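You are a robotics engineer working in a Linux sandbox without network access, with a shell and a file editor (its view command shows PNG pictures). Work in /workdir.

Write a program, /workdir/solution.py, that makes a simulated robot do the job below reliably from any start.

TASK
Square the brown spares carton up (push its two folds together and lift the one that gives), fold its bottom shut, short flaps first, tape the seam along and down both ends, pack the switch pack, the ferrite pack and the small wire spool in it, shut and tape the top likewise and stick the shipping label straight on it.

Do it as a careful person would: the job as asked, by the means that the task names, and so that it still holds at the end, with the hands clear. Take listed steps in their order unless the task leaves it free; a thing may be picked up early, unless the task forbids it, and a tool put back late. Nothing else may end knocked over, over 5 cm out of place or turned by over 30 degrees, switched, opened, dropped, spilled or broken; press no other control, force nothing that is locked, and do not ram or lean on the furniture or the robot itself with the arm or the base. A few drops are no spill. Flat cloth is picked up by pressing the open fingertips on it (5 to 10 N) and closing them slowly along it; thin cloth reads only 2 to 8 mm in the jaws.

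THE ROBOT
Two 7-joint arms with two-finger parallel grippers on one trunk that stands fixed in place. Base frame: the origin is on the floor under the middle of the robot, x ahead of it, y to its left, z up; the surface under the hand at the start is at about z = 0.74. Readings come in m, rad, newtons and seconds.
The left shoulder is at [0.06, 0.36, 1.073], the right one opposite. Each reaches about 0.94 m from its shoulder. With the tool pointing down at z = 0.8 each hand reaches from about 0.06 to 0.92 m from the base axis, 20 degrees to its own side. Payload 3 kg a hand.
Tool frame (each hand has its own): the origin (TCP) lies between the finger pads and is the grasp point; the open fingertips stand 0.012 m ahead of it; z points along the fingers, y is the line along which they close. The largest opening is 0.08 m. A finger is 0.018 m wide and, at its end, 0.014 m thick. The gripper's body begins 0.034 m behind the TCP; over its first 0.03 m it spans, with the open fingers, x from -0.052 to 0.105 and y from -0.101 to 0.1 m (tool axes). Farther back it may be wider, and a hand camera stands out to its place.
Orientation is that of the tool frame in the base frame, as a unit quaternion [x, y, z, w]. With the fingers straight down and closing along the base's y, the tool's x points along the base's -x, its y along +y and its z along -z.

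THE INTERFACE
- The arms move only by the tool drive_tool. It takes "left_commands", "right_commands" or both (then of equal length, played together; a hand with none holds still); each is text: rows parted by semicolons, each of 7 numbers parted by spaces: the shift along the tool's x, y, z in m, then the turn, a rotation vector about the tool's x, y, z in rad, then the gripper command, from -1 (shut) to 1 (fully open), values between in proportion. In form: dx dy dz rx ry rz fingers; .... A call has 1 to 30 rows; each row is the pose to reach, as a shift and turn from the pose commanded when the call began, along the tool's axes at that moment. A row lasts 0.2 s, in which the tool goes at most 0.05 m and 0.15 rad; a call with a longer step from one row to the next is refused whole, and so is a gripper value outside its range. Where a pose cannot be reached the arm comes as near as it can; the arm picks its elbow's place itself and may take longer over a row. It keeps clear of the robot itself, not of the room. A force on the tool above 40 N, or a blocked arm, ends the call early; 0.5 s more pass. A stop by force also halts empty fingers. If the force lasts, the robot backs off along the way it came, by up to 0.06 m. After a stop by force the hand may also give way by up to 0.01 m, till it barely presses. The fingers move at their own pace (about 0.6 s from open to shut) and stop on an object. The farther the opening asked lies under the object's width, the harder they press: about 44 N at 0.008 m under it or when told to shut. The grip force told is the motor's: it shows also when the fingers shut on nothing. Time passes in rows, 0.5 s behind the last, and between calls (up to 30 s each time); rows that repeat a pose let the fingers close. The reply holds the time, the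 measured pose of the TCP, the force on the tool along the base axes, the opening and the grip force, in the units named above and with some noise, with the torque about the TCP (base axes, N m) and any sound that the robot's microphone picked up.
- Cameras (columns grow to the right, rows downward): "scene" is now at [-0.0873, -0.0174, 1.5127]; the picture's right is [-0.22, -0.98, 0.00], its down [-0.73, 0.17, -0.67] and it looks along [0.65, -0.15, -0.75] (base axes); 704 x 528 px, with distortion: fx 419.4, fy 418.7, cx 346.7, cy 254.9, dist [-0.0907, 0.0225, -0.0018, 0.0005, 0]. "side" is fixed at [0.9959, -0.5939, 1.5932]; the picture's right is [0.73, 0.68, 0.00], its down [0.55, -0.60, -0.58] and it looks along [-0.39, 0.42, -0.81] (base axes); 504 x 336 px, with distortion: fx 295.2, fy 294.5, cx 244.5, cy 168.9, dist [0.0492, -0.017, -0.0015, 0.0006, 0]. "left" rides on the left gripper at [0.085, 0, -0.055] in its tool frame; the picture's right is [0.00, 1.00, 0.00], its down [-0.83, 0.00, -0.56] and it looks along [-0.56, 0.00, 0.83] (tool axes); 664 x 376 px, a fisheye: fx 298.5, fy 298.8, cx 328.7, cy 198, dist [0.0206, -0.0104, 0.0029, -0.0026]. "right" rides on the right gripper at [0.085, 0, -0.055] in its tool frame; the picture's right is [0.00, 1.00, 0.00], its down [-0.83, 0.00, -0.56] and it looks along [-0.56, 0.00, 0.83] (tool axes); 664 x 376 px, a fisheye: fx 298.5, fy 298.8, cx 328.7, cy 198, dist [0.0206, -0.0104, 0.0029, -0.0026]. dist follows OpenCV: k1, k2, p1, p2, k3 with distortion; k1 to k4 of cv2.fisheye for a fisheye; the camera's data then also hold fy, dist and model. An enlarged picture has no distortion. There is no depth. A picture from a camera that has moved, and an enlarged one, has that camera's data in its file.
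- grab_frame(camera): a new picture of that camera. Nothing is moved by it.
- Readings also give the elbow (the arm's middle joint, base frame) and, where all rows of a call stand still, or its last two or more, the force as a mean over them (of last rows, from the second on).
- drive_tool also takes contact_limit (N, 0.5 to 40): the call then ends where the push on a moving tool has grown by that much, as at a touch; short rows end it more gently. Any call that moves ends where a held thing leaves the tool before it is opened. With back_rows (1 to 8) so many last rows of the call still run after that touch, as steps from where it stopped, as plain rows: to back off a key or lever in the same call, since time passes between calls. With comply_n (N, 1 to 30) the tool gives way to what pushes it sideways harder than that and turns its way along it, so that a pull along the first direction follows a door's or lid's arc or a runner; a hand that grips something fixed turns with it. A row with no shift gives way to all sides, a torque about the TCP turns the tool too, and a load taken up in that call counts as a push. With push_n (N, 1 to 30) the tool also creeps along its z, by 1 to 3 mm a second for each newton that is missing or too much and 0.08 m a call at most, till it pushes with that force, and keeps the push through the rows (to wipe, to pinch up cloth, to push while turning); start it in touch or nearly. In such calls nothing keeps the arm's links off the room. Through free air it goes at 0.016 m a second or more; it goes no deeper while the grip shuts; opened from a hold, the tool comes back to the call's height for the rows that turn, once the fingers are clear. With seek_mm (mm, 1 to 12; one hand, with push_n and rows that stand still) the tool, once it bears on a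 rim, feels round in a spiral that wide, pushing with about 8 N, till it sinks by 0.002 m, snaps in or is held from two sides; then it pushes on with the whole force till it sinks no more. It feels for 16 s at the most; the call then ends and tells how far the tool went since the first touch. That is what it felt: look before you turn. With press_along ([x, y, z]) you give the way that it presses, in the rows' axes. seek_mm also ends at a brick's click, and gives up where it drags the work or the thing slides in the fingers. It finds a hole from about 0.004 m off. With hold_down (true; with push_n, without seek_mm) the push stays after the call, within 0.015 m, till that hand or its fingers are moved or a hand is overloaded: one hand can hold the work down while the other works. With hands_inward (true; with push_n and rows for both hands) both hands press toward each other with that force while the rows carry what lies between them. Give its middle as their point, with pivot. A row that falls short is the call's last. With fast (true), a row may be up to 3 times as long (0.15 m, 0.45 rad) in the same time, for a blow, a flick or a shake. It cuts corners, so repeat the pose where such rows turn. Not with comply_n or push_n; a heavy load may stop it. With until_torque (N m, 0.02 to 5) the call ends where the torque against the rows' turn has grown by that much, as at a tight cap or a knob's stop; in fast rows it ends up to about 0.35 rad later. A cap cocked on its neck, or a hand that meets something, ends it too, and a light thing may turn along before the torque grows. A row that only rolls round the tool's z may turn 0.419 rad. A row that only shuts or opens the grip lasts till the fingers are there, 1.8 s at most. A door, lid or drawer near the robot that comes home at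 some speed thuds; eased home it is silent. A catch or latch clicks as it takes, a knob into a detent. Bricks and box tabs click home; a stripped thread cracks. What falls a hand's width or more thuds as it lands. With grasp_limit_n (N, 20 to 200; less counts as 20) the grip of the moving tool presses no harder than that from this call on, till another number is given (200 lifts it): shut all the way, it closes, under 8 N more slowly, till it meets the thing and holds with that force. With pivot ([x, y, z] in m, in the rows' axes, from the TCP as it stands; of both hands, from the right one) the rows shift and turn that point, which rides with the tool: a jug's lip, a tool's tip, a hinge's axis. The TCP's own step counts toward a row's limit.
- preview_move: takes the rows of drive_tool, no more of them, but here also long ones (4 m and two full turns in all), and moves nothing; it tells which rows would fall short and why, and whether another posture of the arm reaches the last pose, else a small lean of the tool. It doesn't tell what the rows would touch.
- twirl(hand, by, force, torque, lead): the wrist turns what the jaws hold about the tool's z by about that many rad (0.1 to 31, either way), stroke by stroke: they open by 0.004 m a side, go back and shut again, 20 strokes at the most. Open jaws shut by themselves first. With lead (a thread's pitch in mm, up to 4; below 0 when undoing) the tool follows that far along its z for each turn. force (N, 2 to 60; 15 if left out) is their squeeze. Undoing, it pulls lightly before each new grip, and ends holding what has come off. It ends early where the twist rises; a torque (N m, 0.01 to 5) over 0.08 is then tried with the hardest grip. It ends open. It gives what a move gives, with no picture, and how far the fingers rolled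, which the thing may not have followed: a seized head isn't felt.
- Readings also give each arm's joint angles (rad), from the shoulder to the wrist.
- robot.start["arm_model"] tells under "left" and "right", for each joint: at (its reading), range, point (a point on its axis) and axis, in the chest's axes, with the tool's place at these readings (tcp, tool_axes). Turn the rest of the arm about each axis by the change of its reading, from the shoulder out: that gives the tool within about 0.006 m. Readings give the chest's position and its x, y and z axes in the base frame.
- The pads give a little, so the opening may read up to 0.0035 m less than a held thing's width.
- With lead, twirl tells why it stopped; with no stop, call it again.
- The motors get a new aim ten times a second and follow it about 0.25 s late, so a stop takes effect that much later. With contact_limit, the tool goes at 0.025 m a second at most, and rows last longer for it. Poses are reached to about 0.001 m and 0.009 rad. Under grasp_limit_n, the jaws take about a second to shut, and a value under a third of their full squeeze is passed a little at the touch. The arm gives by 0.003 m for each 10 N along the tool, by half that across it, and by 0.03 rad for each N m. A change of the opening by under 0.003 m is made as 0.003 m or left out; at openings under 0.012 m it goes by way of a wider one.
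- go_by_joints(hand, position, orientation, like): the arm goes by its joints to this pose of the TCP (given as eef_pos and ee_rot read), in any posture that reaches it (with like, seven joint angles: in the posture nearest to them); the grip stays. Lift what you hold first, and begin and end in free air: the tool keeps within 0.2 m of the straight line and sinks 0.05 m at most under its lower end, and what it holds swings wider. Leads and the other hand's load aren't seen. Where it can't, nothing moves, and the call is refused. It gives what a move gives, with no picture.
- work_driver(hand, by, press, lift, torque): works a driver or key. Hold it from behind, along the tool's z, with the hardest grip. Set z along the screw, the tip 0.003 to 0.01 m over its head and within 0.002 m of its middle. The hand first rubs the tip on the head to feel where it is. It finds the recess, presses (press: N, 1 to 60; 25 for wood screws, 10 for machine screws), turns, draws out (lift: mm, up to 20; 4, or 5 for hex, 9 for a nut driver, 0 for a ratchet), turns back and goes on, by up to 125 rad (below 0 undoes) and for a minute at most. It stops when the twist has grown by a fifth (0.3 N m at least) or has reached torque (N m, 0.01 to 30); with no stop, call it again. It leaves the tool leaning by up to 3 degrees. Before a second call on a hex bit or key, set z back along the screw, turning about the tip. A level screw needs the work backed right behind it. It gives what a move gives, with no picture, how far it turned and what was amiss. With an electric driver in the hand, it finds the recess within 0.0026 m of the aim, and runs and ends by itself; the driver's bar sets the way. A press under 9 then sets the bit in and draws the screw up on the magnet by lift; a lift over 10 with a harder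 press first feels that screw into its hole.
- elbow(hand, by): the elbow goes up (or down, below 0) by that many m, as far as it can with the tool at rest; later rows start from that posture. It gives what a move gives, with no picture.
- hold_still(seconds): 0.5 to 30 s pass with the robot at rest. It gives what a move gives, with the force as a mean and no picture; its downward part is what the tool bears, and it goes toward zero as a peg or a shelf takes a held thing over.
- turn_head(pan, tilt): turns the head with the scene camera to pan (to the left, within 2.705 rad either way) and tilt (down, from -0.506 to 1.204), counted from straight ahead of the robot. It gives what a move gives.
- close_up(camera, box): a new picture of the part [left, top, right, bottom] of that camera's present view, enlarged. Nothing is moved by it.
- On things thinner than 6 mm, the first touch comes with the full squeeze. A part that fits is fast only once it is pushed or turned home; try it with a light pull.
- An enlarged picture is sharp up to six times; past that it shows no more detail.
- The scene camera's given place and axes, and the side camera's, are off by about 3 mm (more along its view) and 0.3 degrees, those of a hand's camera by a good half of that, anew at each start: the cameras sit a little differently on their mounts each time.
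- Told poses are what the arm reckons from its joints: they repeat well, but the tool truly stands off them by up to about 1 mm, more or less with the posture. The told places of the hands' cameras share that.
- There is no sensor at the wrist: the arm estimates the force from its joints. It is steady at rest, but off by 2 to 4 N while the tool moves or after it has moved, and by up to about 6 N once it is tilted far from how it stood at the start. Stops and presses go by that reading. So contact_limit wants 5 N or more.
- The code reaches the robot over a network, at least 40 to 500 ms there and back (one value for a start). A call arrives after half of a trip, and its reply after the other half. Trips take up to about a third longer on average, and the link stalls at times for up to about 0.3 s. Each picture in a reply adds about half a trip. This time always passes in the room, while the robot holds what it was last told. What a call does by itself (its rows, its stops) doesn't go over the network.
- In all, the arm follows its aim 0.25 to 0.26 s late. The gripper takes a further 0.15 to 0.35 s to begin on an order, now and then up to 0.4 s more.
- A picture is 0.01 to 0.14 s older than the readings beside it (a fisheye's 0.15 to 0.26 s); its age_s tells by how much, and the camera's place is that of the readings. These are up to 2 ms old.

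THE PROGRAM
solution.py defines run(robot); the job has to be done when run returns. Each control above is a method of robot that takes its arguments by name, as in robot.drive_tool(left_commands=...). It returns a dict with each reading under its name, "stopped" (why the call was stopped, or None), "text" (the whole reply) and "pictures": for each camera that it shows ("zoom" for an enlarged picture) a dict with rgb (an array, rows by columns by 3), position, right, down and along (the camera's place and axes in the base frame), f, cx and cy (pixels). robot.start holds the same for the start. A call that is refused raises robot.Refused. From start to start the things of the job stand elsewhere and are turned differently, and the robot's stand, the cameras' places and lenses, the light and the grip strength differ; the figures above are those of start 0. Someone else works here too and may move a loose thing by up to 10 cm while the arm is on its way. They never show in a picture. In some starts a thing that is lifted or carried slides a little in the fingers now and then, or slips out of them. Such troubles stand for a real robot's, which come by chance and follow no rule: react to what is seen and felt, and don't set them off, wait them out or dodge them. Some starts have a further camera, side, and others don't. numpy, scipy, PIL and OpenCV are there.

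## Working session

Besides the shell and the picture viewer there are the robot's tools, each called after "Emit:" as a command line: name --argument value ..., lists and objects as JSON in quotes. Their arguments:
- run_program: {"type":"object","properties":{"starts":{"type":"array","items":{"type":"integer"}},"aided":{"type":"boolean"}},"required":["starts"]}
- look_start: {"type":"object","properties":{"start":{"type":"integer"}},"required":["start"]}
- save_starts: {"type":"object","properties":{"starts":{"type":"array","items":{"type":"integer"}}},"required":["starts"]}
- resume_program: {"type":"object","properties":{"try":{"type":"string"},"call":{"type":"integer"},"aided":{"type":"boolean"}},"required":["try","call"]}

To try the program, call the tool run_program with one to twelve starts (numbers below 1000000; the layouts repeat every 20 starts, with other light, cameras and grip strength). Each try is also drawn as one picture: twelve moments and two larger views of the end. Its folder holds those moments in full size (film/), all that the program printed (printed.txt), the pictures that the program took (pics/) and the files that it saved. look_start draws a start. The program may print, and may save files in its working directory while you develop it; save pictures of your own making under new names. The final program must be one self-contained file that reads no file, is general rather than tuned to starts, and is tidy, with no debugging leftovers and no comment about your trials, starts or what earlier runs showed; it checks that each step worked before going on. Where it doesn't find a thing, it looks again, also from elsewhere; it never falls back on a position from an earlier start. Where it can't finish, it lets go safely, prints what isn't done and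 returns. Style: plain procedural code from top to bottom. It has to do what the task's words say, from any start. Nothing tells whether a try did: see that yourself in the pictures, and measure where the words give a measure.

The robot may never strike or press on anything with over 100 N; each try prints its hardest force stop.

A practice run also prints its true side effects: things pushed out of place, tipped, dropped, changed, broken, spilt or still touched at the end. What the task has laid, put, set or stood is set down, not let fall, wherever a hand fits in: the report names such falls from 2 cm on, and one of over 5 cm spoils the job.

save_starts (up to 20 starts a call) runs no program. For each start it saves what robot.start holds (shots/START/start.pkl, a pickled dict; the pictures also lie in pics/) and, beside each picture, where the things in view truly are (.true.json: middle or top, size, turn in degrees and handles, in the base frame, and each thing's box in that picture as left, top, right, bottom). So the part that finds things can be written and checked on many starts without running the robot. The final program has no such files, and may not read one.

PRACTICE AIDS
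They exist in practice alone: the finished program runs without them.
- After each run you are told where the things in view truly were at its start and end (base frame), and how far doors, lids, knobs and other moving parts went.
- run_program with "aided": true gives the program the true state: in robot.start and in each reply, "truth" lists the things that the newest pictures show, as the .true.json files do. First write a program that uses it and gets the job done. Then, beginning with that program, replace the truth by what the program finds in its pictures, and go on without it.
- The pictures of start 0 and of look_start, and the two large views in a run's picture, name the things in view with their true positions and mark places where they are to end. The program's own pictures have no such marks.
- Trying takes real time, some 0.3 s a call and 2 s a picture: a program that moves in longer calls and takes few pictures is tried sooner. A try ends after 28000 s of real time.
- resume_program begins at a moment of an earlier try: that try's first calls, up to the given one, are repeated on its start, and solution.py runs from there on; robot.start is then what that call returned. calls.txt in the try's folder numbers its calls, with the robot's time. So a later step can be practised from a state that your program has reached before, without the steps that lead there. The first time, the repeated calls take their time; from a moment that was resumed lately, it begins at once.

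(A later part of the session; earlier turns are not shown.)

```bash
cd /workdir; cat mk2.sh; cat dev/p1_motion.py
```

```text
#!/bin/bash
# mk2.sh exp.py ["python tail"]
cd /workdir; cat dev/p1_motion.py dev/p2_vision.py dev/p3_job.py dev/aided.py dev/dbg.py dev/$1 > solution.py
echo "$2" >> solution.py
python3 -c "import ast;ast.parse(open('solution.py').read())"
"""Sets up, tapes, packs, closes and labels the brown spares carton with two arms."""
import itertools

import cv2
import numpy as np
from scipy.optimize import least_squares
from scipy.spatial.transform import Rotation

X, Y, Z = np.eye(3)
HANDS = ('left', 'right')
SIDE = {'left': 1, 'right': -1}
OTHER = {'left': 'right', 'right': 'left'}
TABLE = 0.74

# The carton, from hinge to hinge; its rim stands high while it rests on its top flaps.
HALF_LENGTH, HALF_WIDTH, FLAP, SKIN = 0.1117, 0.0767, 0.075, 0.00175
HIGH_RIM, LOW_RIM, TALL = 0.167, 0.091, 0.169

state = {}  # the robot, its last reply, and what each hand was last told
room = {}   # where the things of the job were last seen
lies = {}   # and in which of their forms they lay
box = {}    # the carton's foot point, axes (x along the seam) and rim height


# ---------------------------------------------------------------- geometry

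def vec(*values):
    return np.array(values, float)


def unit(v):
    return np.asarray(v, float) / np.linalg.norm(v)


def rot(axis, degrees):
    return Rotation.from_rotvec(unit(axis) * np.radians(degrees)).as_matrix()


def sincos(degrees):
    return np.sin(np.radians(degrees)), np.cos(np.radians(degrees))


def bearing(v):
    return np.degrees(np.arctan2(v[1], v[0]))


def wrap(angle, period=360):
    return (angle + period / 2) % period - period / 2


def tool(fingers, closing):
    z = unit(fingers)
    y = unit(closing - z * (closing @ z))
    return np.stack([np.cross(y, z), y, z], 1)


def lean(camera_side, degrees=0, toward=None):
    """Fingers down with the camera on the given side; the wrist then leans toward a level direction."""
    toward = camera_side if toward is None else toward
    return rot(np.cross(Z, toward), degrees) @ tool(-Z, np.cross(-Z, camera_side))


def turn_between(a, b):
    return cv2.Rodrigues(a.T @ b)[0].ravel()


def mix(a, b, share):
    return a[0] + (b[0] - a[0]) * share, a[1] @ cv2.Rodrigues(turn_between(a[1], b[1]) * share)[0]


def shifted(pose, by):
    return pose[0] + by, pose[1]


def up(pose, by):
    return shifted(pose, by * Z)


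def back(pose, by):
    return shifted(pose, -by * pose[1][:, 2])


def on_box(*point):
    return box['foot'] + box['axes'] @ vec(*point)


def placed(pose):
    return on_box(*pose[0]), box['axes'] @ pose[1]


# ---------------------------------------------------------------- moving the hands

def check(holds, trouble):
    if not holds:
        raise RuntimeError(trouble)


def call(name, **arguments):
    try:
        reply = getattr(state['robot'], name)(**arguments)
    except state['robot'].Refused as refusal:
        raise RuntimeError('a move was refused (%s)' % refusal)
    if 'left_eef_pos' in reply:
        state['reply'] = reply
    return reply


def reading(hand, name):
    return np.array(state['reply'][hand + '_' + name])


def pose_of(hand):
    return reading(hand, 'eef_pos'), Rotation.from_quat(reading(hand, 'ee_rot')).as_matrix()


def force(hand):
    return reading(hand, 'ft_force')


def aim(hand):
    return state['aim'][hand]


def play(paths, grips=None, slack=0.008, **options):
    """Drives the hands through their poses, one row a pose."""
    state['grip'].update(grips or {})
    count = max(len(path) for path in paths.values())
    for first in range(0, count, 30):
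        commands, ends = {}, {}
        for hand, path in paths.items():
            rows = (path + path[-1:] * count)[first:min(count, first + 30)]
            origin, axes = aim(hand)
            commands[hand + '_commands'] = ';'.join(
                ' '.join('%.5f' % v for v in [*axes.T @ (p - origin), *turn_between(axes, r), state['grip'][hand]])
                for p, r in rows)
            ends[hand] = rows[-1]
        reply = call('drive_tool', **commands, **options)
        state['aim'].update(ends)
        state['heard'] += ''.join(line for line in reply['text'].split('\n') if 'heard' in line)
        missed = max(np.linalg.norm(aim(hand)[0] - pose_of(hand)[0]) for hand in paths)
        if reply['stopped'] or ('out of reach' in reply['text'] and missed > slack):
            state['aim'].update({hand: pose_of(hand) for hand in HANDS})
            if reply['stopped'] and 'contact_limit' in options and 'left the tool' not in reply['stopped']:
                return reply
            raise RuntimeError('a move ended early (%s)' % (reply['stopped'] or 'out of reach'))
    for hand in paths:
        (point, axes), free = pose_of(hand), np.linalg.norm(force(hand)) < 5.5
        if free and np.linalg.norm(turn_between(aim(hand)[1], axes)) > 0.03:
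            state['aim'][hand] = point, axes
        elif 'push_n' in options or (free and np.linalg.norm(aim(hand)[0] - point) > 0.0025):
            state['aim'][hand] = point, aim(hand)[1]
    return reply


def legs(goals, step, turn):
    """The hands' ways with equally many poses each, and the number of steps that each leg takes."""
    count = max(len(way) for way in goals.values())
    ways = {hand: way + way[-1:] * (count - len(way)) for hand, way in goals.items()}
    steps = [max(max(np.linalg.norm(way[i + 1][0] - way[i][0]) / step,
                     np.linalg.norm(turn_between(way[i][1], way[i + 1][1])) / turn, 1e-6) for way in ways.values())
             for i in range(count - 1)]
    return ways, np.array(steps)


def go(goals, grips=None, step=0.045, **options):
    """Moves the hands together through their lists of poses, easing in and out."""
    ways, steps = legs({hand: [aim(hand)] + way for hand, way in goals.items()}, step, 0.14 * min(1, step / 0.02) ** 0.5)
    ends = np.r_[0, np.cumsum(steps)]
    pace = [0.5] + [1.0] * max(0, int(np.ceil(ends[-1] - 1.2))) + [0.5, 0.2]
    marks = np.cumsum(pace) / sum(pace) * ends[-1]
    leg = np.clip(np.searchsorted(ends, marks) - 1, 0, len(steps) - 1)
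    return play({hand: [mix(way[i], way[i + 1], (mark - ends[i]) / steps[i]) for i, mark in zip(leg, marks)]
                 for hand, way in ways.items()}, grips, **options)


def move(hand, *poses, grip=None, **options):
    return go({hand: list(poses)}, None if grip is None else {hand: grip}, **options)


def set_grips(grips, **options):
    return play({hand: [aim(hand)] * 2 for hand in grips}, grips, **options)


def downward(hand):
    return [float(v) for v in aim(hand)[1].T @ -Z]


def bear_down(hand, newtons):
    """The hand presses down where it is, and keeps pressing till it is next moved."""
    play({hand: [aim(hand)] * 8}, push_n=newtons, press_along=downward(hand), hold_down=True)


def come_to(hand, pose):
    """Goes the last bit of the way to a thing gently; nothing may be met on it."""
    move(hand, pose, contact_limit=12)
    check(np.linalg.norm(pose_of(hand)[0] - pose[0]) < 0.005, 'the %s hand has met something' % hand)


def take_hold(hand, name, least, most, newtons=200):
    set_grips({hand: -1}, grasp_limit_n=newtons)
    check(least < reading(hand, 'width') < most, 'the %s is not in the jaws' % name)
    state['held'] = {hand: (name, aim(hand), reading(hand, 'width'))}


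def release(hand, opening):
    state['held'].pop(hand, None)
    set_grips({hand: opening})


# ---------------------------------------------------------------- choosing the arms' postures

# Each link's length, offset and twist (modified Denavit-Hartenberg), and its shape as rods with a radius.
LINKS = [(0, 0.333, 0), (0, 0, -1), (0, 0.316, 1), (0.0825, 0, 1), (-0.0825, 0.384, -1), (0, 0, 1), (0.088, 0, 1)]
SENSE = {'left': vec(-1, 1, -1, -1, -1, -1, -1), 'right': vec(1, 1, 1, -1, 1, -1, 1)}
RODS = [(0, (0, 0, -.2), (0, 0, -.05), .075), (1, (0, 0, -.06), (0, 0, .06), .075),
        (2, (0, 0, -.22), (0, 0, -.07), .06), (3, (0, 0, -.06), (0, 0, .06), .06), (4, (0, 0, -.31), (0, 0, -.21), .06),
        (4, (0, .08, -.2), (0, .08, -.06), .028), (4, (0, .04, 0), (0, .08, 0), .048), (5, (0, 0, -.03), (0, 0, .012), .048),
        (6, (0, 0, -.04), (0, 0, .07), .044), (7, (0, -.08, -.07), (0, .08, -.07), .028),
        (7, (-.036, 0, -.068), (.094, 0, -.07), .018)]
BALLS = np.array([(link, *p, radius) for link, a, b, radius in RODS
                  for p in np.linspace(a, b, 2 + int(np.linalg.norm(np.subtract(a, b)) / 0.04))])


def link_frames(hand, angles):
    """The frames of the seven links and of the tool, for each row of joint angles."""
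    angles = angles * SENSE[hand] + vec(0, 0, 0, 0, 0, np.pi, -SIDE[hand] * np.pi / 4)
    frame, frames = np.eye(4), []
    frame[:3, 3] = 0.06, 0.36 * SIDE[hand], 0.74
    for (length, offset, twist), angle in zip(LINKS, angles.T):
        c, s, level = np.cos(angle), np.sin(angle), 1 - abs(twist)
        link = np.zeros((len(angle), 4, 4))
        link[:, 0, 0], link[:, 0, 1], link[:, 1, 0], link[:, 1, 1] = c, -s, s * level, c * level
        link[:, 2, 0], link[:, 2, 1] = s * twist, c * twist
        link[:, :3, 2], link[:, :, 3] = (0, -twist, level), (length, -offset * twist, offset * level, 1)
        frame = frame @ link
        frames.append(frame)
    flange = np.eye(4)
    flange[:3, :3], flange[2, 3] = rot(Z, -135 * SIDE[hand]), 0.207
    return np.stack(frames + [frame @ flange], 1)


def reach(hand, angles, pose, rounds):
    """Takes each posture to the pose by the least joint motion, as the arm does; also gives the miss."""
    for _ in range(rounds):
        frames = link_frames(hand, angles)
        tcp = frames[:, 7, :3, 3]
        miss = np.c_[pose[0] - tcp, Rotation.from_matrix(pose[1] @ frames[:, 7, :3, :3].transpose(0, 2, 1)).as_rotvec()]
        axes = frames[:, :7, :3, 2] * SENSE[hand][:, None]
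        gain = np.concatenate([np.cross(axes, tcp[:, None] - frames[:, :7, :3, 3]), axes], 2)
        change = (gain @ np.linalg.solve(gain.transpose(0, 2, 1) @ gain + 1e-4 * np.eye(6), miss[..., None]))[..., 0]
        angles = angles + change * np.minimum(1, 0.4 / (abs(change).max(1, keepdims=True) + 1e-9))
    return angles, np.linalg.norm(miss[:, :3], axis=1)


def arm_balls(hand, angles):
    frames = link_frames(hand, angles)[:, BALLS[:, 0].astype(int)]
    return (frames[..., :3, :3] @ BALLS[:, 1:4, None])[..., 0] + frames[..., :3, 3]


def room_gap(points):
    """How far the points lie from the things on the table, the carton and the instruction board."""
    local = (points - box['foot']) @ box['axes']
    carton = np.linalg.norm(np.maximum(abs(local) - vec(0.12, 0.12, box['top']), 0), axis=-1)
    board = (room['back'] - points[..., 0]) * 0.94 + (points[..., 2] - TABLE) * 0.34
    return np.minimum(np.minimum(points[..., 2] - TABLE - 0.05, carton), np.maximum(board, points[..., 2] - TABLE - 0.27))


def lack(value, wanted):
    return (np.maximum(0, wanted - value) / wanted) ** 2


def follow(hand, angles, way):
    """Follows the way from each posture; gives the postures on it and a cost for all that gets tight."""
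    limits = state['limits']
    trail, cost = [], np.zeros((5, len(angles)))
    for pose in way:
        before = angles
        angles, miss = reach(hand, angles, pose, 3)
        margin = np.minimum(angles - limits[:, 0], limits[:, 1] - angles).min(1)
        links = abs(BALLS[:, 0] - 3.5) < 2
        gap = (room_gap(arm_balls(hand, angles)[:, links]) - BALLS[links, 4]).min(1)
        cost = np.maximum(cost, [lack(margin, 0.3) + 4 * lack(margin, 0.15), lack(gap, 0.04), lack(0.9 - abs(angles - before).max(1), 0.6),
                                 np.minimum(miss / 0.002, 10) ** 2, 0.3 * lack(angles[:, 5] + 0.5, 0.8) + lack(angles[:, 3] - 0.47, 0.5)])
        trail.append(angles)
    return np.array(trail), cost.sum(0)


def postures(hand, pose):
    """The arm's different postures that reach the pose."""
    seeds = np.array([(-0.8 * roll, 0.2, roll, 2.2, twist, 0.9, spin)
                      for roll in np.linspace(-1.8, 1.8, 10) for twist in (-1.3, 0, 1.3) for spin in (-2.6, -0.8, 1.0)])
    angles, miss = reach(hand, seeds, pose, 25)
    limits, found = state['limits'], []
    angles[:, 6] = wrap(angles[:, 6] - limits[6].mean(), 2 * np.pi) + limits[6].mean()
    for q in angles[(miss < 0.001) & (np.minimum(angles - limits[:, 0], limits[:, 1] - angles).min(1) > 0.1)]:
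        if all(abs(q - other).max() > 0.15 for other in found):
            found.append(q)
    return np.array(found).reshape(-1, 7)


def dense(goals):
    ways, steps = legs(goals, 0.05, 0.2)
    return {hand: way[:1] + [mix(a, b, share) for a, b, n in zip(way, way[1:], np.ceil(steps).astype(int))
                             for share in np.arange(1, n + 1) / n] for hand, way in ways.items()}


def aloft(pose):
    """The pose raised so that the whole hand clears the carton."""
    low = min((pose[1] @ vec(*p))[2] for p in [(0, 0, .012), (.11, 0, -.055), (-.052, 0, -.05), (0, .1, -.034), (0, -.1, -.034)])
    return up(pose, max(0, TABLE + max(box['top'], 0.1) + 0.02 - low - pose[0][2]))


def parked(hand, axes):
    return vec(0.45, 0.36 * SIDE[hand] - 0.06, 1.17), axes


def lookout(hand, *point):
    """A pose from which the hand's camera looks in on the carton, drawn toward the shoulder where that is far."""
    point, axes = placed((vec(*point), lean(SIDE[hand] * Y)))
    away = point - vec(0.06, 0.36 * SIDE[hand], point[2])
    return point - unit(away) * max(0, np.linalg.norm(away) - 0.68), axes


def crossing(hand, start, goal, paired):
    """The way over the top; hands that go together turn while they are well apart."""
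    start, goal = aloft(start), aloft(goal)
    apart = [shifted(pose, max(0, 0.17 - SIDE[hand] * (pose[0] - box['foot'])[1]) * SIDE[hand] * Y) for pose in (start, goal)]
    return [start] + (apart if paired else []) + [goal]


def plan(goals, alone=False):
    """The least cost of following the ways, and for each hand the posture to begin from (None: as it stands)."""
    work, options = dense(goals), {}
    for hand in HANDS:
        now = reading(hand, 'joint angles')[None]
        if hand not in goals:
            options[hand] = [(0, None, now)]
            continue
        entry, rest = work[hand][0], parked(hand, work[hand][0][1])
        options[hand] = []
        for angles, start in ((now, aim(hand)), (postures(hand, rest), rest)):
            if len(angles):
                lead = dense({hand: [start] + crossing(hand, start, entry, len(goals) > 1) + [entry]})[hand]
                trail, cost = follow(hand, angles, lead + work[hand])
                cost += 0.02 * abs(trail[-1, :, 2]) + (0 if angles is now else 0.1)
                options[hand] += [(cost[i], None if angles is now else angles[i], trail[-len(work[hand]):, i])
                                  for i in np.argsort(cost)[:10]]
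    balls = {hand: [arm_balls(hand, trail[::2]) for _, _, trail in options[hand]] for hand in HANDS}
    best = (np.inf, {})
    for (left, a), (right, b) in itertools.product(*(zip(options[hand], balls[hand]) for hand in HANDS)):
        if left[0] + right[0] < best[0]:
            gaps = np.linalg.norm(a[:, :, None] - b[:, None], axis=-1) - BALLS[:, 4] - BALLS[:, 4, None]
            cost = left[0] + right[0] + (0 if alone else 2 * lack(gaps.min(), 0.05))
            if cost < best[0]:
                best = cost, {'left': left[1], 'right': right[1]}
    return best


def easiest(goals_for, choices):
    """The first choice whose ways the arms follow with ease, or else the best of them."""
    costs = {}
    for choice in choices:
        costs[choice] = plan(goals_for(*choice))[0]
        if costs[choice] < 0.5:
            break
    return min(costs, key=costs.get)


def by_joints(hand, pose, like):
    call('go_by_joints', hand=hand, position=[float(v) for v in pose[0]], like=[float(v) for v in like],
         orientation=[float(v) for v in Rotation.from_matrix(pose[1]).as_quat()])
    state['aim'][hand] = pose


def rise(hands):
    """Takes the hands straight up till they clear the carton, and on toward their own sides."""
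    go({hand: [aloft(aim(hand)), mix(aloft(aim(hand)), parked(hand, aim(hand)[1]), 0.7)] for hand in hands}, slack=0.1)


def bring(goals, grips=None):
    """Brings the hands over the top to the first pose of their ways, in postures that suit the whole ways."""
    starts = plan(goals)[1]
    changed = [hand for hand in goals if starts[hand] is not None]
    if changed:
        rise(goals)
    for hand in changed:
        by_joints(hand, parked(hand, goals[hand][0][1]), starts[hand])
    go({hand: crossing(hand, aim(hand), way[0], len(goals) > 1) + way[:1] for hand, way in goals.items()}, grips, slack=0.03)


def clear_away(*hands):
    """Takes free hands up and out to their sides, where they hide and hinder nothing."""
    for hand in hands:
        aside = vec(0.4, 0.6 * SIDE[hand], 1.15), lean(-X)
        if np.linalg.norm(aim(hand)[0] - aside[0]) > 0.02:
            rise([hand])
            by_joints(hand, aside, [-0.6, -0.45, 0.0, 2.32, 0.0, 1.27, -0.6])
```

```bash
cd /workdir; sed -n 1,420p dev/p3_job.py
```

```text
# ---------------------------------------------------------------- setting the carton up

HAND_POINTS = np.array([(x, y, z) for x in (-0.02, 0.02) for y in np.linspace(-0.1, 0.1, 11) for z in (-0.034, -0.1)]
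                       + [(0.105, 0, -0.055), (-0.052, 0, -0.05), (0.05, 0, -0.14), (-0.05, 0, -0.14)])


def fingertip_at(point, normal, axes, half_span=0.0):
    """The pose in which the nearest edge of the fingertips touches a surface at the point."""
    into = axes.T @ -normal
    return point - axes @ vec(0.008 * np.tanh(4 * into[0]), half_span * np.tanh(4 * into[1]), 0.012), axes


def on_flap(out, angle, radius, along=0.0):
    """A point on the outer face of an upper flap (0 degrees: upright, 90: shut) and the face's normal."""
    s, c = sincos(angle)
    if abs(out[0]) > 0.5:
        hinge = (box['rim'] - 0.004) * Z + out * HALF_LENGTH + along * Y
    else:
        hinge = box['rim'] * Z + out * HALF_WIDTH + along * X
    normal = c * out + s * Z
    return hinge + radius * (c * Z - s * out) + SKIN * normal, normal


def together(pose_for, *values):
    return {hand: [pose_for(hand, *np.atleast_1d(v)) for v in values] for hand in HANDS}


def joined(*goals):
    return {hand: sum((way[hand] for way in goals), []) for hand in goals[0]}


def survey():
    """Finds the carton and the tape gun, and picks a place for the work within the carton's own patch of table."""
    box.update(foot=vec(0.57, -0.15, TABLE), axes=np.eye(3), rim=HIGH_RIM, top=0.02, flaps=[0] * 4, goods={})
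    room['back'] = 0.75
    find('carton', [(LYING, vec(0.57, -0.15, 0, 2))], 0.32, range(-36, 37, 6))
    put_box(room['carton'])
    x, y = box['foot'][:2]
    near = np.clip(0.54, x - 0.038, x + 0.035)
    turn = np.interp(near, [0.485, 0.53, 0.57, 0.6], [24, 21, 12, 3])
    room.update(back=x + 0.275, start=box['foot'], station=dict(foot=vec(near - 0.012, max(y - 0.07, -0.27), TABLE), axes=rot(Z, turn)))
    find('tape gun', [(FLAT_GUN, vec(x + 0.08, y - 0.37, 0, 0))], 0.22, range(-48, 49, 8))


def crowding(pose):
    """How many points of the hand in that pose would meet the standing carton or the label feeder."""
    points = pose[0] + HAND_POINTS @ pose[1].T
    wide = 0.148 if min(box['flaps'][2:]) < -20 else 0.095
    met = (abs((points - box['foot']) @ box['axes']) < (0.125, wide, box['top'])).all(1)
    if 'shipping label' in room:
        x, y, turn = room['shipping label']
        met |= (abs((points - vec(x, y, TABLE)) @ rot(Z, turn) - 0.01 * X) < (0.07, 0.07, 0.082)).all(1)
    return met.sum()


def slide(hand, pose, opening, by):
    """Draws a thing over the table, with the fingertips on its top in that pose."""
    bring({hand: [up(back(pose, 0.07), 0.02), pose, shifted(pose, by)]}, {hand: opening})
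    move(hand, up(pose, 0.014), step=0.02)
    move(hand, up(pose, -0.012), step=0.0015, contact_limit=5)
    move(hand, shifted(aim(hand), by), step=0.006, push_n=8, press_along=downward(hand))
    move(hand, up(aim(hand), 0.02), up(back(aim(hand), 0.06), 0.06))


def draw_clear(name, hand, height, by):
    """Slides a thing of that height, with the hand leaning so that it has room."""
    def way(degrees, direction):
        out = box['axes'] @ rot(Z, direction) @ X
        pose = fingertip_at(vec(*room[name][:2], TABLE + height), Z, lean(-out, degrees, out))
        return {hand: [pose, shifted(pose, by), up(back(pose, 0.07), 0.02)]}

    counts = {choice: sum(map(crowding, way(*choice)[hand])) for choice in itertools.product((15, 35, 55), range(0, 360, 45))}
    slide(hand, way(*easiest(way, [choice for choice in counts if counts[choice] == min(counts.values())]))[hand][0], -0.6, by)
    room[name] = np.r_[room[name][:2] + by[:2], room[name][2:]]


def make_room():
    """Draws the flat carton to its own patch of table, with room for a hand toward the tape gun and the right shoulder."""
    roll, across, place = vec(*room['tape gun'][:2], TABLE), box['axes'][:, 1], room['start']
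    if place[0] < 0.5 and place[1] < -0.12:
        place = vec(0.53, *place[1:])
    by = place + across * max(0, 0.366 + (roll - place) @ across) - box['foot']
    if np.linalg.norm(by) > 0.03 or by @ across > 0.01:
        hand = 'left' if box['foot'][1] > -0.08 else 'right'
        clear_away(OTHER[hand])
        slide(hand, placed(fingertip_at(vec(0, -0.075, 0.0105), Z, lean(SIDE[hand] * Y))), 0.2, by)
        see_lying(2)


def push_folds():
    """Pushes the flat carton's two folds together and lifts the right one, which gives."""
    def edge(hand, y, z, degrees):
        axes = lean(SIDE[hand] * Y, degrees)
        return placed((vec(along, y, z) - axes @ vec(-0.0088, 0, 0.012), axes))

    def beside(hand, height):
        return edge(hand, 0.121, 0.004 + height, 6) if hand == 'left' else edge(hand, -0.271, 0.008 + height, 4)

    def at(hand, angle):
        s, c = sincos(angle)
        if hand == 'left':
            return edge(hand, 0.101 + np.interp(angle, [12, 40], [0, 0.007]) + max(0, 0.034 - 0.068 * c / max(s, 0.1)), 0.004, 6)
        return edge(hand, -0.101 - 0.15 * c - np.interp(angle, [12, 40], [0, 0.006]), 0.003 + 0.15 * s, 4)

    along = 0
    bring(joined(together(beside, 0.06, 0), together(at, 2, 45, 93)), {'left': -1, 'right': -1})
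    check(see_lying(2, from_above=False) < 0.012, 'the carton has been moved')
    for along in (0, 0.03, -0.03):
        go(together(beside, 0.06), step=0.02)
        if not go(together(beside, 0), step=0.0025, contact_limit=10)['stopped']:
            break
        go({hand: [up(aim(hand), 0.02)] for hand in HANDS})
    else:
        raise RuntimeError('the fingers have no room beside the folds')
    go(together(at, 2), step=0.004)
    box['top'] = 0.15
    play(together(at, *np.arange(3, 31, 1.5), *range(33, 94, 3), *range(88, 54, -5)))
    move('right', shifted(aim('right'), box['axes'] @ vec(0, -0.05, 0)), step=0.02)
    go({'left': [up(aim('left'), 0.2)], 'right': [up(aim('right'), 0.15)]})
    see_lying(36, 2)
    check(box['shear'] > 20, 'the carton has not opened')


def flap_pinch(hand, outward, shear, leaning):
    """The pose that holds the hand's own long flap, spread by outward, of the carton standing at that shear."""
    side = SIDE[hand]
    (s, c), (ss, cs) = sincos(outward), sincos(shear)
    point = vec(side * (HALF_WIDTH * cs - 0.085), side * (HALF_WIDTH * ss + 0.058 * s), HIGH_RIM + 0.058 * c)
    return placed((point, rot(X, -side * outward) @ lean(-side * X, leaning)))


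def stand_up():
    """Takes the opened carton by a long bottom flap and stands it on its top flaps at the place for the work."""
    shear, axes, found = box['shear'], box['axes'], dict(box)
    s, c = sincos(shear)

    def way(leaning):
        if lies['carton'] is STANDING:
            taking = [up(flap_pinch('left', 0, shear, leaning), height) for height in (0.1, 0.05, 0, 0.02, 0.04)]
        else:
            pinch = on_box(-0.0455 - 0.057, 0.085 - 0.15 * c, 0.005 + 0.15 * s)
            pitched = [axes @ rot(Y, pitch - 90) @ lean(Y, leaning) for pitch in (45, 35, 60)]
            taking = [(pinch + axes @ vec(-0.05, 0.03, 0.10), pitched[0]), (pinch + axes @ vec(-0.05, 0, 0.005), pitched[1]),
                      (pinch, pitched[1]), (pinch + vec(0.02, 0, 0.08), pitched[1]),
                      (pinch + vec(0.07, 0.03, 0.20), rot(Z, -30) @ pitched[2])]
        box.update(room['station'])
        standing = flap_pinch('left', 0, shear, leaning)
        box.update(found)
        return {'left': taking + [up(standing, 0.065), standing]}

    clear_away('right')
    *taking, standing = way(*easiest(way, [(0,), (15,), (30,)]))['left']
    bring({'left': taking + [standing]}, {'left': 0.5})
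    move('left', taking[1])
    move('left', taking[2], step=0.02)
    take_hold('left', 'carton', 0.0015, 0.007)
    box['top'] = HIGH_RIM + FLAP
    move('left', taking[3], step=0.012)
    note('lifted')
    move('left', *taking[4:], step=0.03)
    move('left', up(standing, 0.012), step=0.02)
    note('hanging')
    move('left', up(standing, -0.015), contact_limit=5)
    release('left', 0.3)
    move('left', up(standing, 0.07), step=0.02)
    box.update(room['station'], shear=min(shear + 5, 90))
    note('standing')


def square_up():
    """Holds both long flaps and bends the carton past square, so that it springs back square."""
    shear = box['shear']

    def parts(*leanings):
        def at(hand, outward, angle, away=0.0, lift=0.0):
            return up(back(flap_pinch(hand, outward, angle, leanings[hand == 'right']), away), lift)

        spread = max(0, -np.mean(box['flaps'][2:]))
        return (together(at, (25, shear, 0, 0.065), (spread, shear, 0, 0.065), (spread, shear)),
                together(at, *[(max(a, spread), shear + 0.4 * a) for a in (10, 20, 30, 40)],
                         *[(40, t) for t in np.linspace(shear + 30, 137, 7)]),
                together(at, *[(40, t) for t in range(130, 89, -10)], (30, 90), (20, 90)),
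                together(at, (20, 90, 0.05), (20, 90, 0.05, 0.05)))

    coming, bending, easing, leaving = parts(*easiest(lambda *c: joined(*parts(*c)), [(30, 15), (15, 15), (15, 30), (0, 30), (30, 0)]))
    bring(joined(coming, bending, easing, leaving), {'left': 0.4, 'right': 0.4})
    go(coming, step=0.02)
    set_grips({'left': -1, 'right': -1})
    check(min(reading(hand, 'width') for hand in HANDS) > 0.0015, 'a long flap was missed')
    note('pinched')
    go(bending, step=0.012)
    note('bent')
    go(easing, step=0.012)
    set_grips({'left': -0.3, 'right': -0.3})
    go(leaving, slack=0.1)
    see_standing(doubt=(8, 5, 5, 10, 10), shear=90, flaps=[0, 0, -20, -20])
    check(abs(box['shear'] - 90) < 7, 'the carton is not square')


def set_up():
    if state['try']:
        guess = box_values()[:3]
        find('carton', [(LYING, np.r_[guess, shear]) for shear in (2, 36)]
             + [(STANDING, np.r_[guess, shear, [0] * 4]) for shear in (42, 90)], 0.24, range(-90, 91, 10))
        put_box(room['carton'])
    if lies['carton'] is LYING:
        see_lying(box['shear'])
        if box['shear'] < 20:
            make_room()
            push_folds()
        stand_up()
    else:
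        see_standing(doubt=(10, 5, 5, 15, 15), flaps=room['carton'][4:])
        off = np.linalg.norm(box['foot'] - room['station']['foot']) + np.linalg.norm(box['axes'] - room['station']['axes']) / 5
        if off > 0.06:
            stand_up()
    see_standing(doubt=(10, 5, 5, 8, 8))
    square_up()


# ---------------------------------------------------------------- folding the flaps

def spread_long_flaps():
    """Bends both long flaps outward, so that the hands get at the short flaps and into the carton."""
    def at(hand, angle, lift=0.0):
        out = SIDE[hand] * Y
        point, normal = on_flap(out, -angle, 0.056)
        return up(placed(fingertip_at(point - 2 * SKIN * normal, -normal, lean(out, np.interp(angle, [0, 90], [22, 10])))), lift)

    if max(box['flaps'][2:]) > -40:
        bring(together(at, (-15, 0.08), -15, 45, 105, (55, 0.12)), {'left': -1, 'right': -1})
        go(together(at, -15), step=0.02)
        play(together(at, *range(-10, 106, 5), 105))
        go(together(at, 80, 55, (55, 0.12)), step=0.02)
        see_standing(flaps=[*box['flaps'][:2], -54, -54])
        check(max(box['flaps'][2:]) < -40, 'the long flaps do not stay spread')


def crease_short_flaps():
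    """Pushes both short flaps shut at once, so that the carton stays put; they spring half way back."""
    def at(hand, angle, lift=0.0):
        side = SIDE[hand]
        point, normal = on_flap(-side * X, angle, np.interp(angle, [0, 80], [0.062, 0.052]))
        return up(placed(fingertip_at(point, normal, lean(side * unit(vec(-1, 1, 0)), 35 if side > 0 else 8), 0.012)), lift)

    if min(box['flaps'][:2]) < 38:
        bring(together(at, (-15, 0.06), -15, 45, 90, (35, 0.06)), {'left': -1, 'right': -1})
        go(together(at, -15), step=0.02)
        play(together(at, *range(-10, 91, 5), 90))
        go(together(at, 75, 55, 35), step=0.015)
        go(together(at, (35, 0.06)))
        see_standing(flaps=[48, 48, *box['flaps'][2:]])
        check(min(box['flaps'][:2]) > 38, 'the short flaps are not creased')


def holder(u, v, height, yaw=0):
    """The left hand's pose with its open fingertips on the shut flaps."""
    return placed(fingertip_at(vec(u, v, box['rim'] + SKIN + height), Z, rot(Z, yaw) @ lean(Y, 45)))


def fold_long_flaps():
    """Folds the long flaps over the short ones; the left hand ends holding both of them down."""
    def at(hand, angle, out=0.0, lift=0.0):
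        side = SIDE[hand]
        radius = np.interp(angle, [-50, 45, 90], [0.066, 0.056, 0.03 if side > 0 else 0.04])
        pose = fingertip_at(*on_flap(side * Y, angle, radius, -0.04 * side), lean(side * Y, 45 if side > 0 else 35))
        return placed(shifted(pose, vec(0, side * out, lift)))

    def astride(angle, lift=0.0):
        point = on_flap(Y, angle, np.interp(angle, [50, 90], [0.066, 0.0605]))[0]
        return holder(-0.045, point[1] - 0.016, point[2] - box['rim'] - SKIN + lift, 20)

    def on_short_flaps(height):
        axes = lean(-Y, 21, -X)
        return placed((vec(0.068, -0.042, box['rim'] - 0.002 + height) - axes @ vec(0, -0.03, 0.012), axes))

    left, right = np.array(box['flaps'][2:]) - 12
    holding = [on_short_flaps(height) for height in (0.08, 0, 0, 0, 0.09) if max(left, right) < 0]
    around = [placed((vec(0.04, -0.17, box['rim'] + 0.12), lean(-Y, 35))), at('right', right, 0.03, 0.02), at('right', right, 0.015)]
    bring({'left': [at('left', left, 0.05, 0.09), at('left', left), at('left', 20)] + [at('left', 85)] * 5 + [astride(90), holder(-0.04, 0.06, 0)],
           'right': holding + around[:2] + [at('right', 85)] * 2 + around[:1]}, {'left': 1, 'right': 0.5})
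    if holding:
        move('right', on_short_flaps(0.02), step=0.015)
        move('right', on_short_flaps(-0.002), step=0.01)
        note('short flaps held')
    move('left', at('left', left, 0.03, 0.01), at('left', left, 0.015), step=0.025)
    play({'left': [at('left', angle) for angle in np.linspace(left, 85, 30)]})
    bear_down('left', 6)
    note('left flap')
    if holding:
        move('right', holding[-1])
    move('right', *around, grip=0.6, step=0.03)
    play({'right': [at('right', angle) for angle in np.linspace(right, 85, 30)]})
    bear_down('right', 10)
    note('right flap')
    move('left', *[at('left', angle) for angle in (75, 60, 45)], at('left', 40, 0, 0.01), astride(45, 0.01), step=0.015)
    play({'left': [astride(angle) for angle in np.linspace(45, 88, 16)]})
    bear_down('left', 9)
    move('right', up(aim('right'), 0.01), shifted(aim('right'), box['axes'] @ vec(0, -0.05, 0.10)))
    note('taken over')
    see_standing(('right',), (3, 2, 2, 4, 4), [[88, 88, 88, 55]], flaps=[88] * 4)
    check(min(box['flaps']) > 80, 'the long flaps are not held shut')
    box['top'] = box['rim'] + 0.01


# ---------------------------------------------------------------- the tape gun

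END = HALF_LENGTH + SKIN + 0.012  # the roller's axis when it touches an end wall


def gun_grasp(depth, tilt):
    """The right hand's pose in the gun's axes: on the handle, as close to the gun's weight as there is room."""
    axes = tool(-Z, Y) @ rot(Y, -tilt)
    return vec(-0.033, -0.017, 0) - depth * axes[:, 2], axes


def with_gun(origin, axes):
    point, hand_axes = state['gun grasp']
    return origin + axes @ point, axes @ hand_axes


def gun_flat(place):
    return with_gun(*gun_frame(room[place], *FLAT_GUN['lie']))


def handle_end(place, form):
    """The pose that holds the end of the handle from above, with the camera away from the roll."""
    origin, axes = gun_frame(room[place], *form['lie'])
    return vec(*(origin + axes @ vec(-0.133, -0.017, 0))[:2], TABLE + 0.016), lean(rot(Z, room[place][2]) @ -X)


def gun_at(u, height, tilt, v=0.0):
    """The hand's pose with the roller at that height over the rim; the handle leans toward the robot by tilt."""
    s, c = sincos(tilt)
    axes = np.stack([s * X - c * Z, c * X + s * Z, -Y], 1)
    return placed(with_gun(vec(u, v, box['rim'] + height) - axes @ ROLLER, axes))


def hover(name, hand, grasp):
    """Looks at a thing from above and again from close by, following it if it has been moved meanwhile."""
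    for _ in range(3):
        see_near(name, hand)
        move(hand, up(grasp(), 0.065))
        if see_near(name, hand) < 0.008:
            return
        move(hand, up(grasp(), 0.12))
    raise RuntimeError('the %s does not lie still' % name)


def take_gun(grasp, onward, name, newtons):
    """Takes the gun as it lies, in a posture that suits the way that follows."""
    form = lies['tape gun']
    bring({'right': [up(grasp(), 0.12), grasp()] + onward}, {'right': 0.4})
    hover('tape gun', 'right', grasp)
    check(lies['tape gun'] is form, 'the tape gun lies another way')
    room.setdefault('gun home', room['tape gun'])
    move('right', up(grasp(), 0.04), step=0.02)
    come_to('right', grasp())
    width = 0.034 if form['lie'][0] % 180 else 0.022
    take_hold('right', name, width - 0.004, width + 0.003, newtons)
    move('right', up(grasp(), 0.03), step=0.01)


def see_gun_in_hand():
    depth, tilt = see_handle()
    state['gun grasp'] = gun_grasp(depth, tilt)
    note('handle %.1f %.4f grip %.0f' % (-np.degrees(np.arcsin(-state['gun grasp'][1][0, 2])), state['gun grasp'][0][2], reading('right', 'grip_force')), False)
    return depth


def roller_place():
    """Where the roller is along the seam, and how high over the rim."""
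    (point, axes), (grasp, grasp_axes) = aim('right'), state['gun grasp']
    u, _, height = (point + axes @ grasp_axes.T @ (ROLLER - grasp) - box['foot']) @ box['axes']
    return u, height - box['rim']


def put_gun_back():
    """Draws the gun clear of the carton and lays it where it was first taken."""
    if abs(aim('right')[1][2, 2]) < 0.7:
        u, height = roller_place()
        if height < 0.05:
            out = shifted(aim('right'), box['axes'][:, 0] * np.sign(u) * max(0, END + 0.012 - abs(u)) * (height < 0.005))
            move('right', out, up(out, 0.05 - height), step=0.015, slack=0.1)
        move('right', gun_at(0.55 - box['foot'][0], box['top'] - box['rim'] + 0.06, 0, -0.12), step=0.04, slack=0.1)
    home = gun_flat('gun home')
    move('right', up(home, 0.2), up(home, 0.12), step=0.04)
    move('right', up(home, 0.02), step=0.012)
    move('right', up(home, -0.001), contact_limit=8)
    release('right', 0.1)
    move('right', up(home, 0.12))
    room['tape gun'], lies['tape gun'] = room['gun home'], FLAT_GUN
    see_near('tape gun', 'right')
    check(gun_is_home(), 'the tape gun does not lie as it lay')
    del room['gun home']


def gun_is_home():
    off = room['tape gun'] - room['gun home']
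    return lies['tape gun'] is FLAT_GUN and np.linalg.norm(off[:2]) < 0.025 and abs(wrap(off[2])) < 12


def swinging(start, goal, long_way):
    """Level poses from the start to the goal that turn about the vertical, the short or the long way round."""
    angle = wrap(bearing(goal[1][:, 1]) - bearing(start[1][:, 1]))
    angle -= 360 * np.sign(angle) * long_way
    return [(start[0] + (goal[0] - start[0]) * min(1, 2 * share), rot(Z, angle * share) @ start[1]) for share in np.linspace(0, 1, 7)]


def carry_gun_home():
    def way(long_way):
        return {'right': [gun_flat('tape gun')] + swinging(*(up(gun_flat(place), box['top'] + 0.04) for place in ('tape gun', 'gun home')), long_way)}

    onward = way(*easiest(way, [(0,), (1,)]))['right'][1:]
    take_gun(lambda: gun_flat('tape gun'), onward, 'tape gun', 200)
    move('right', *onward, step=0.03)
    put_gun_back()
```

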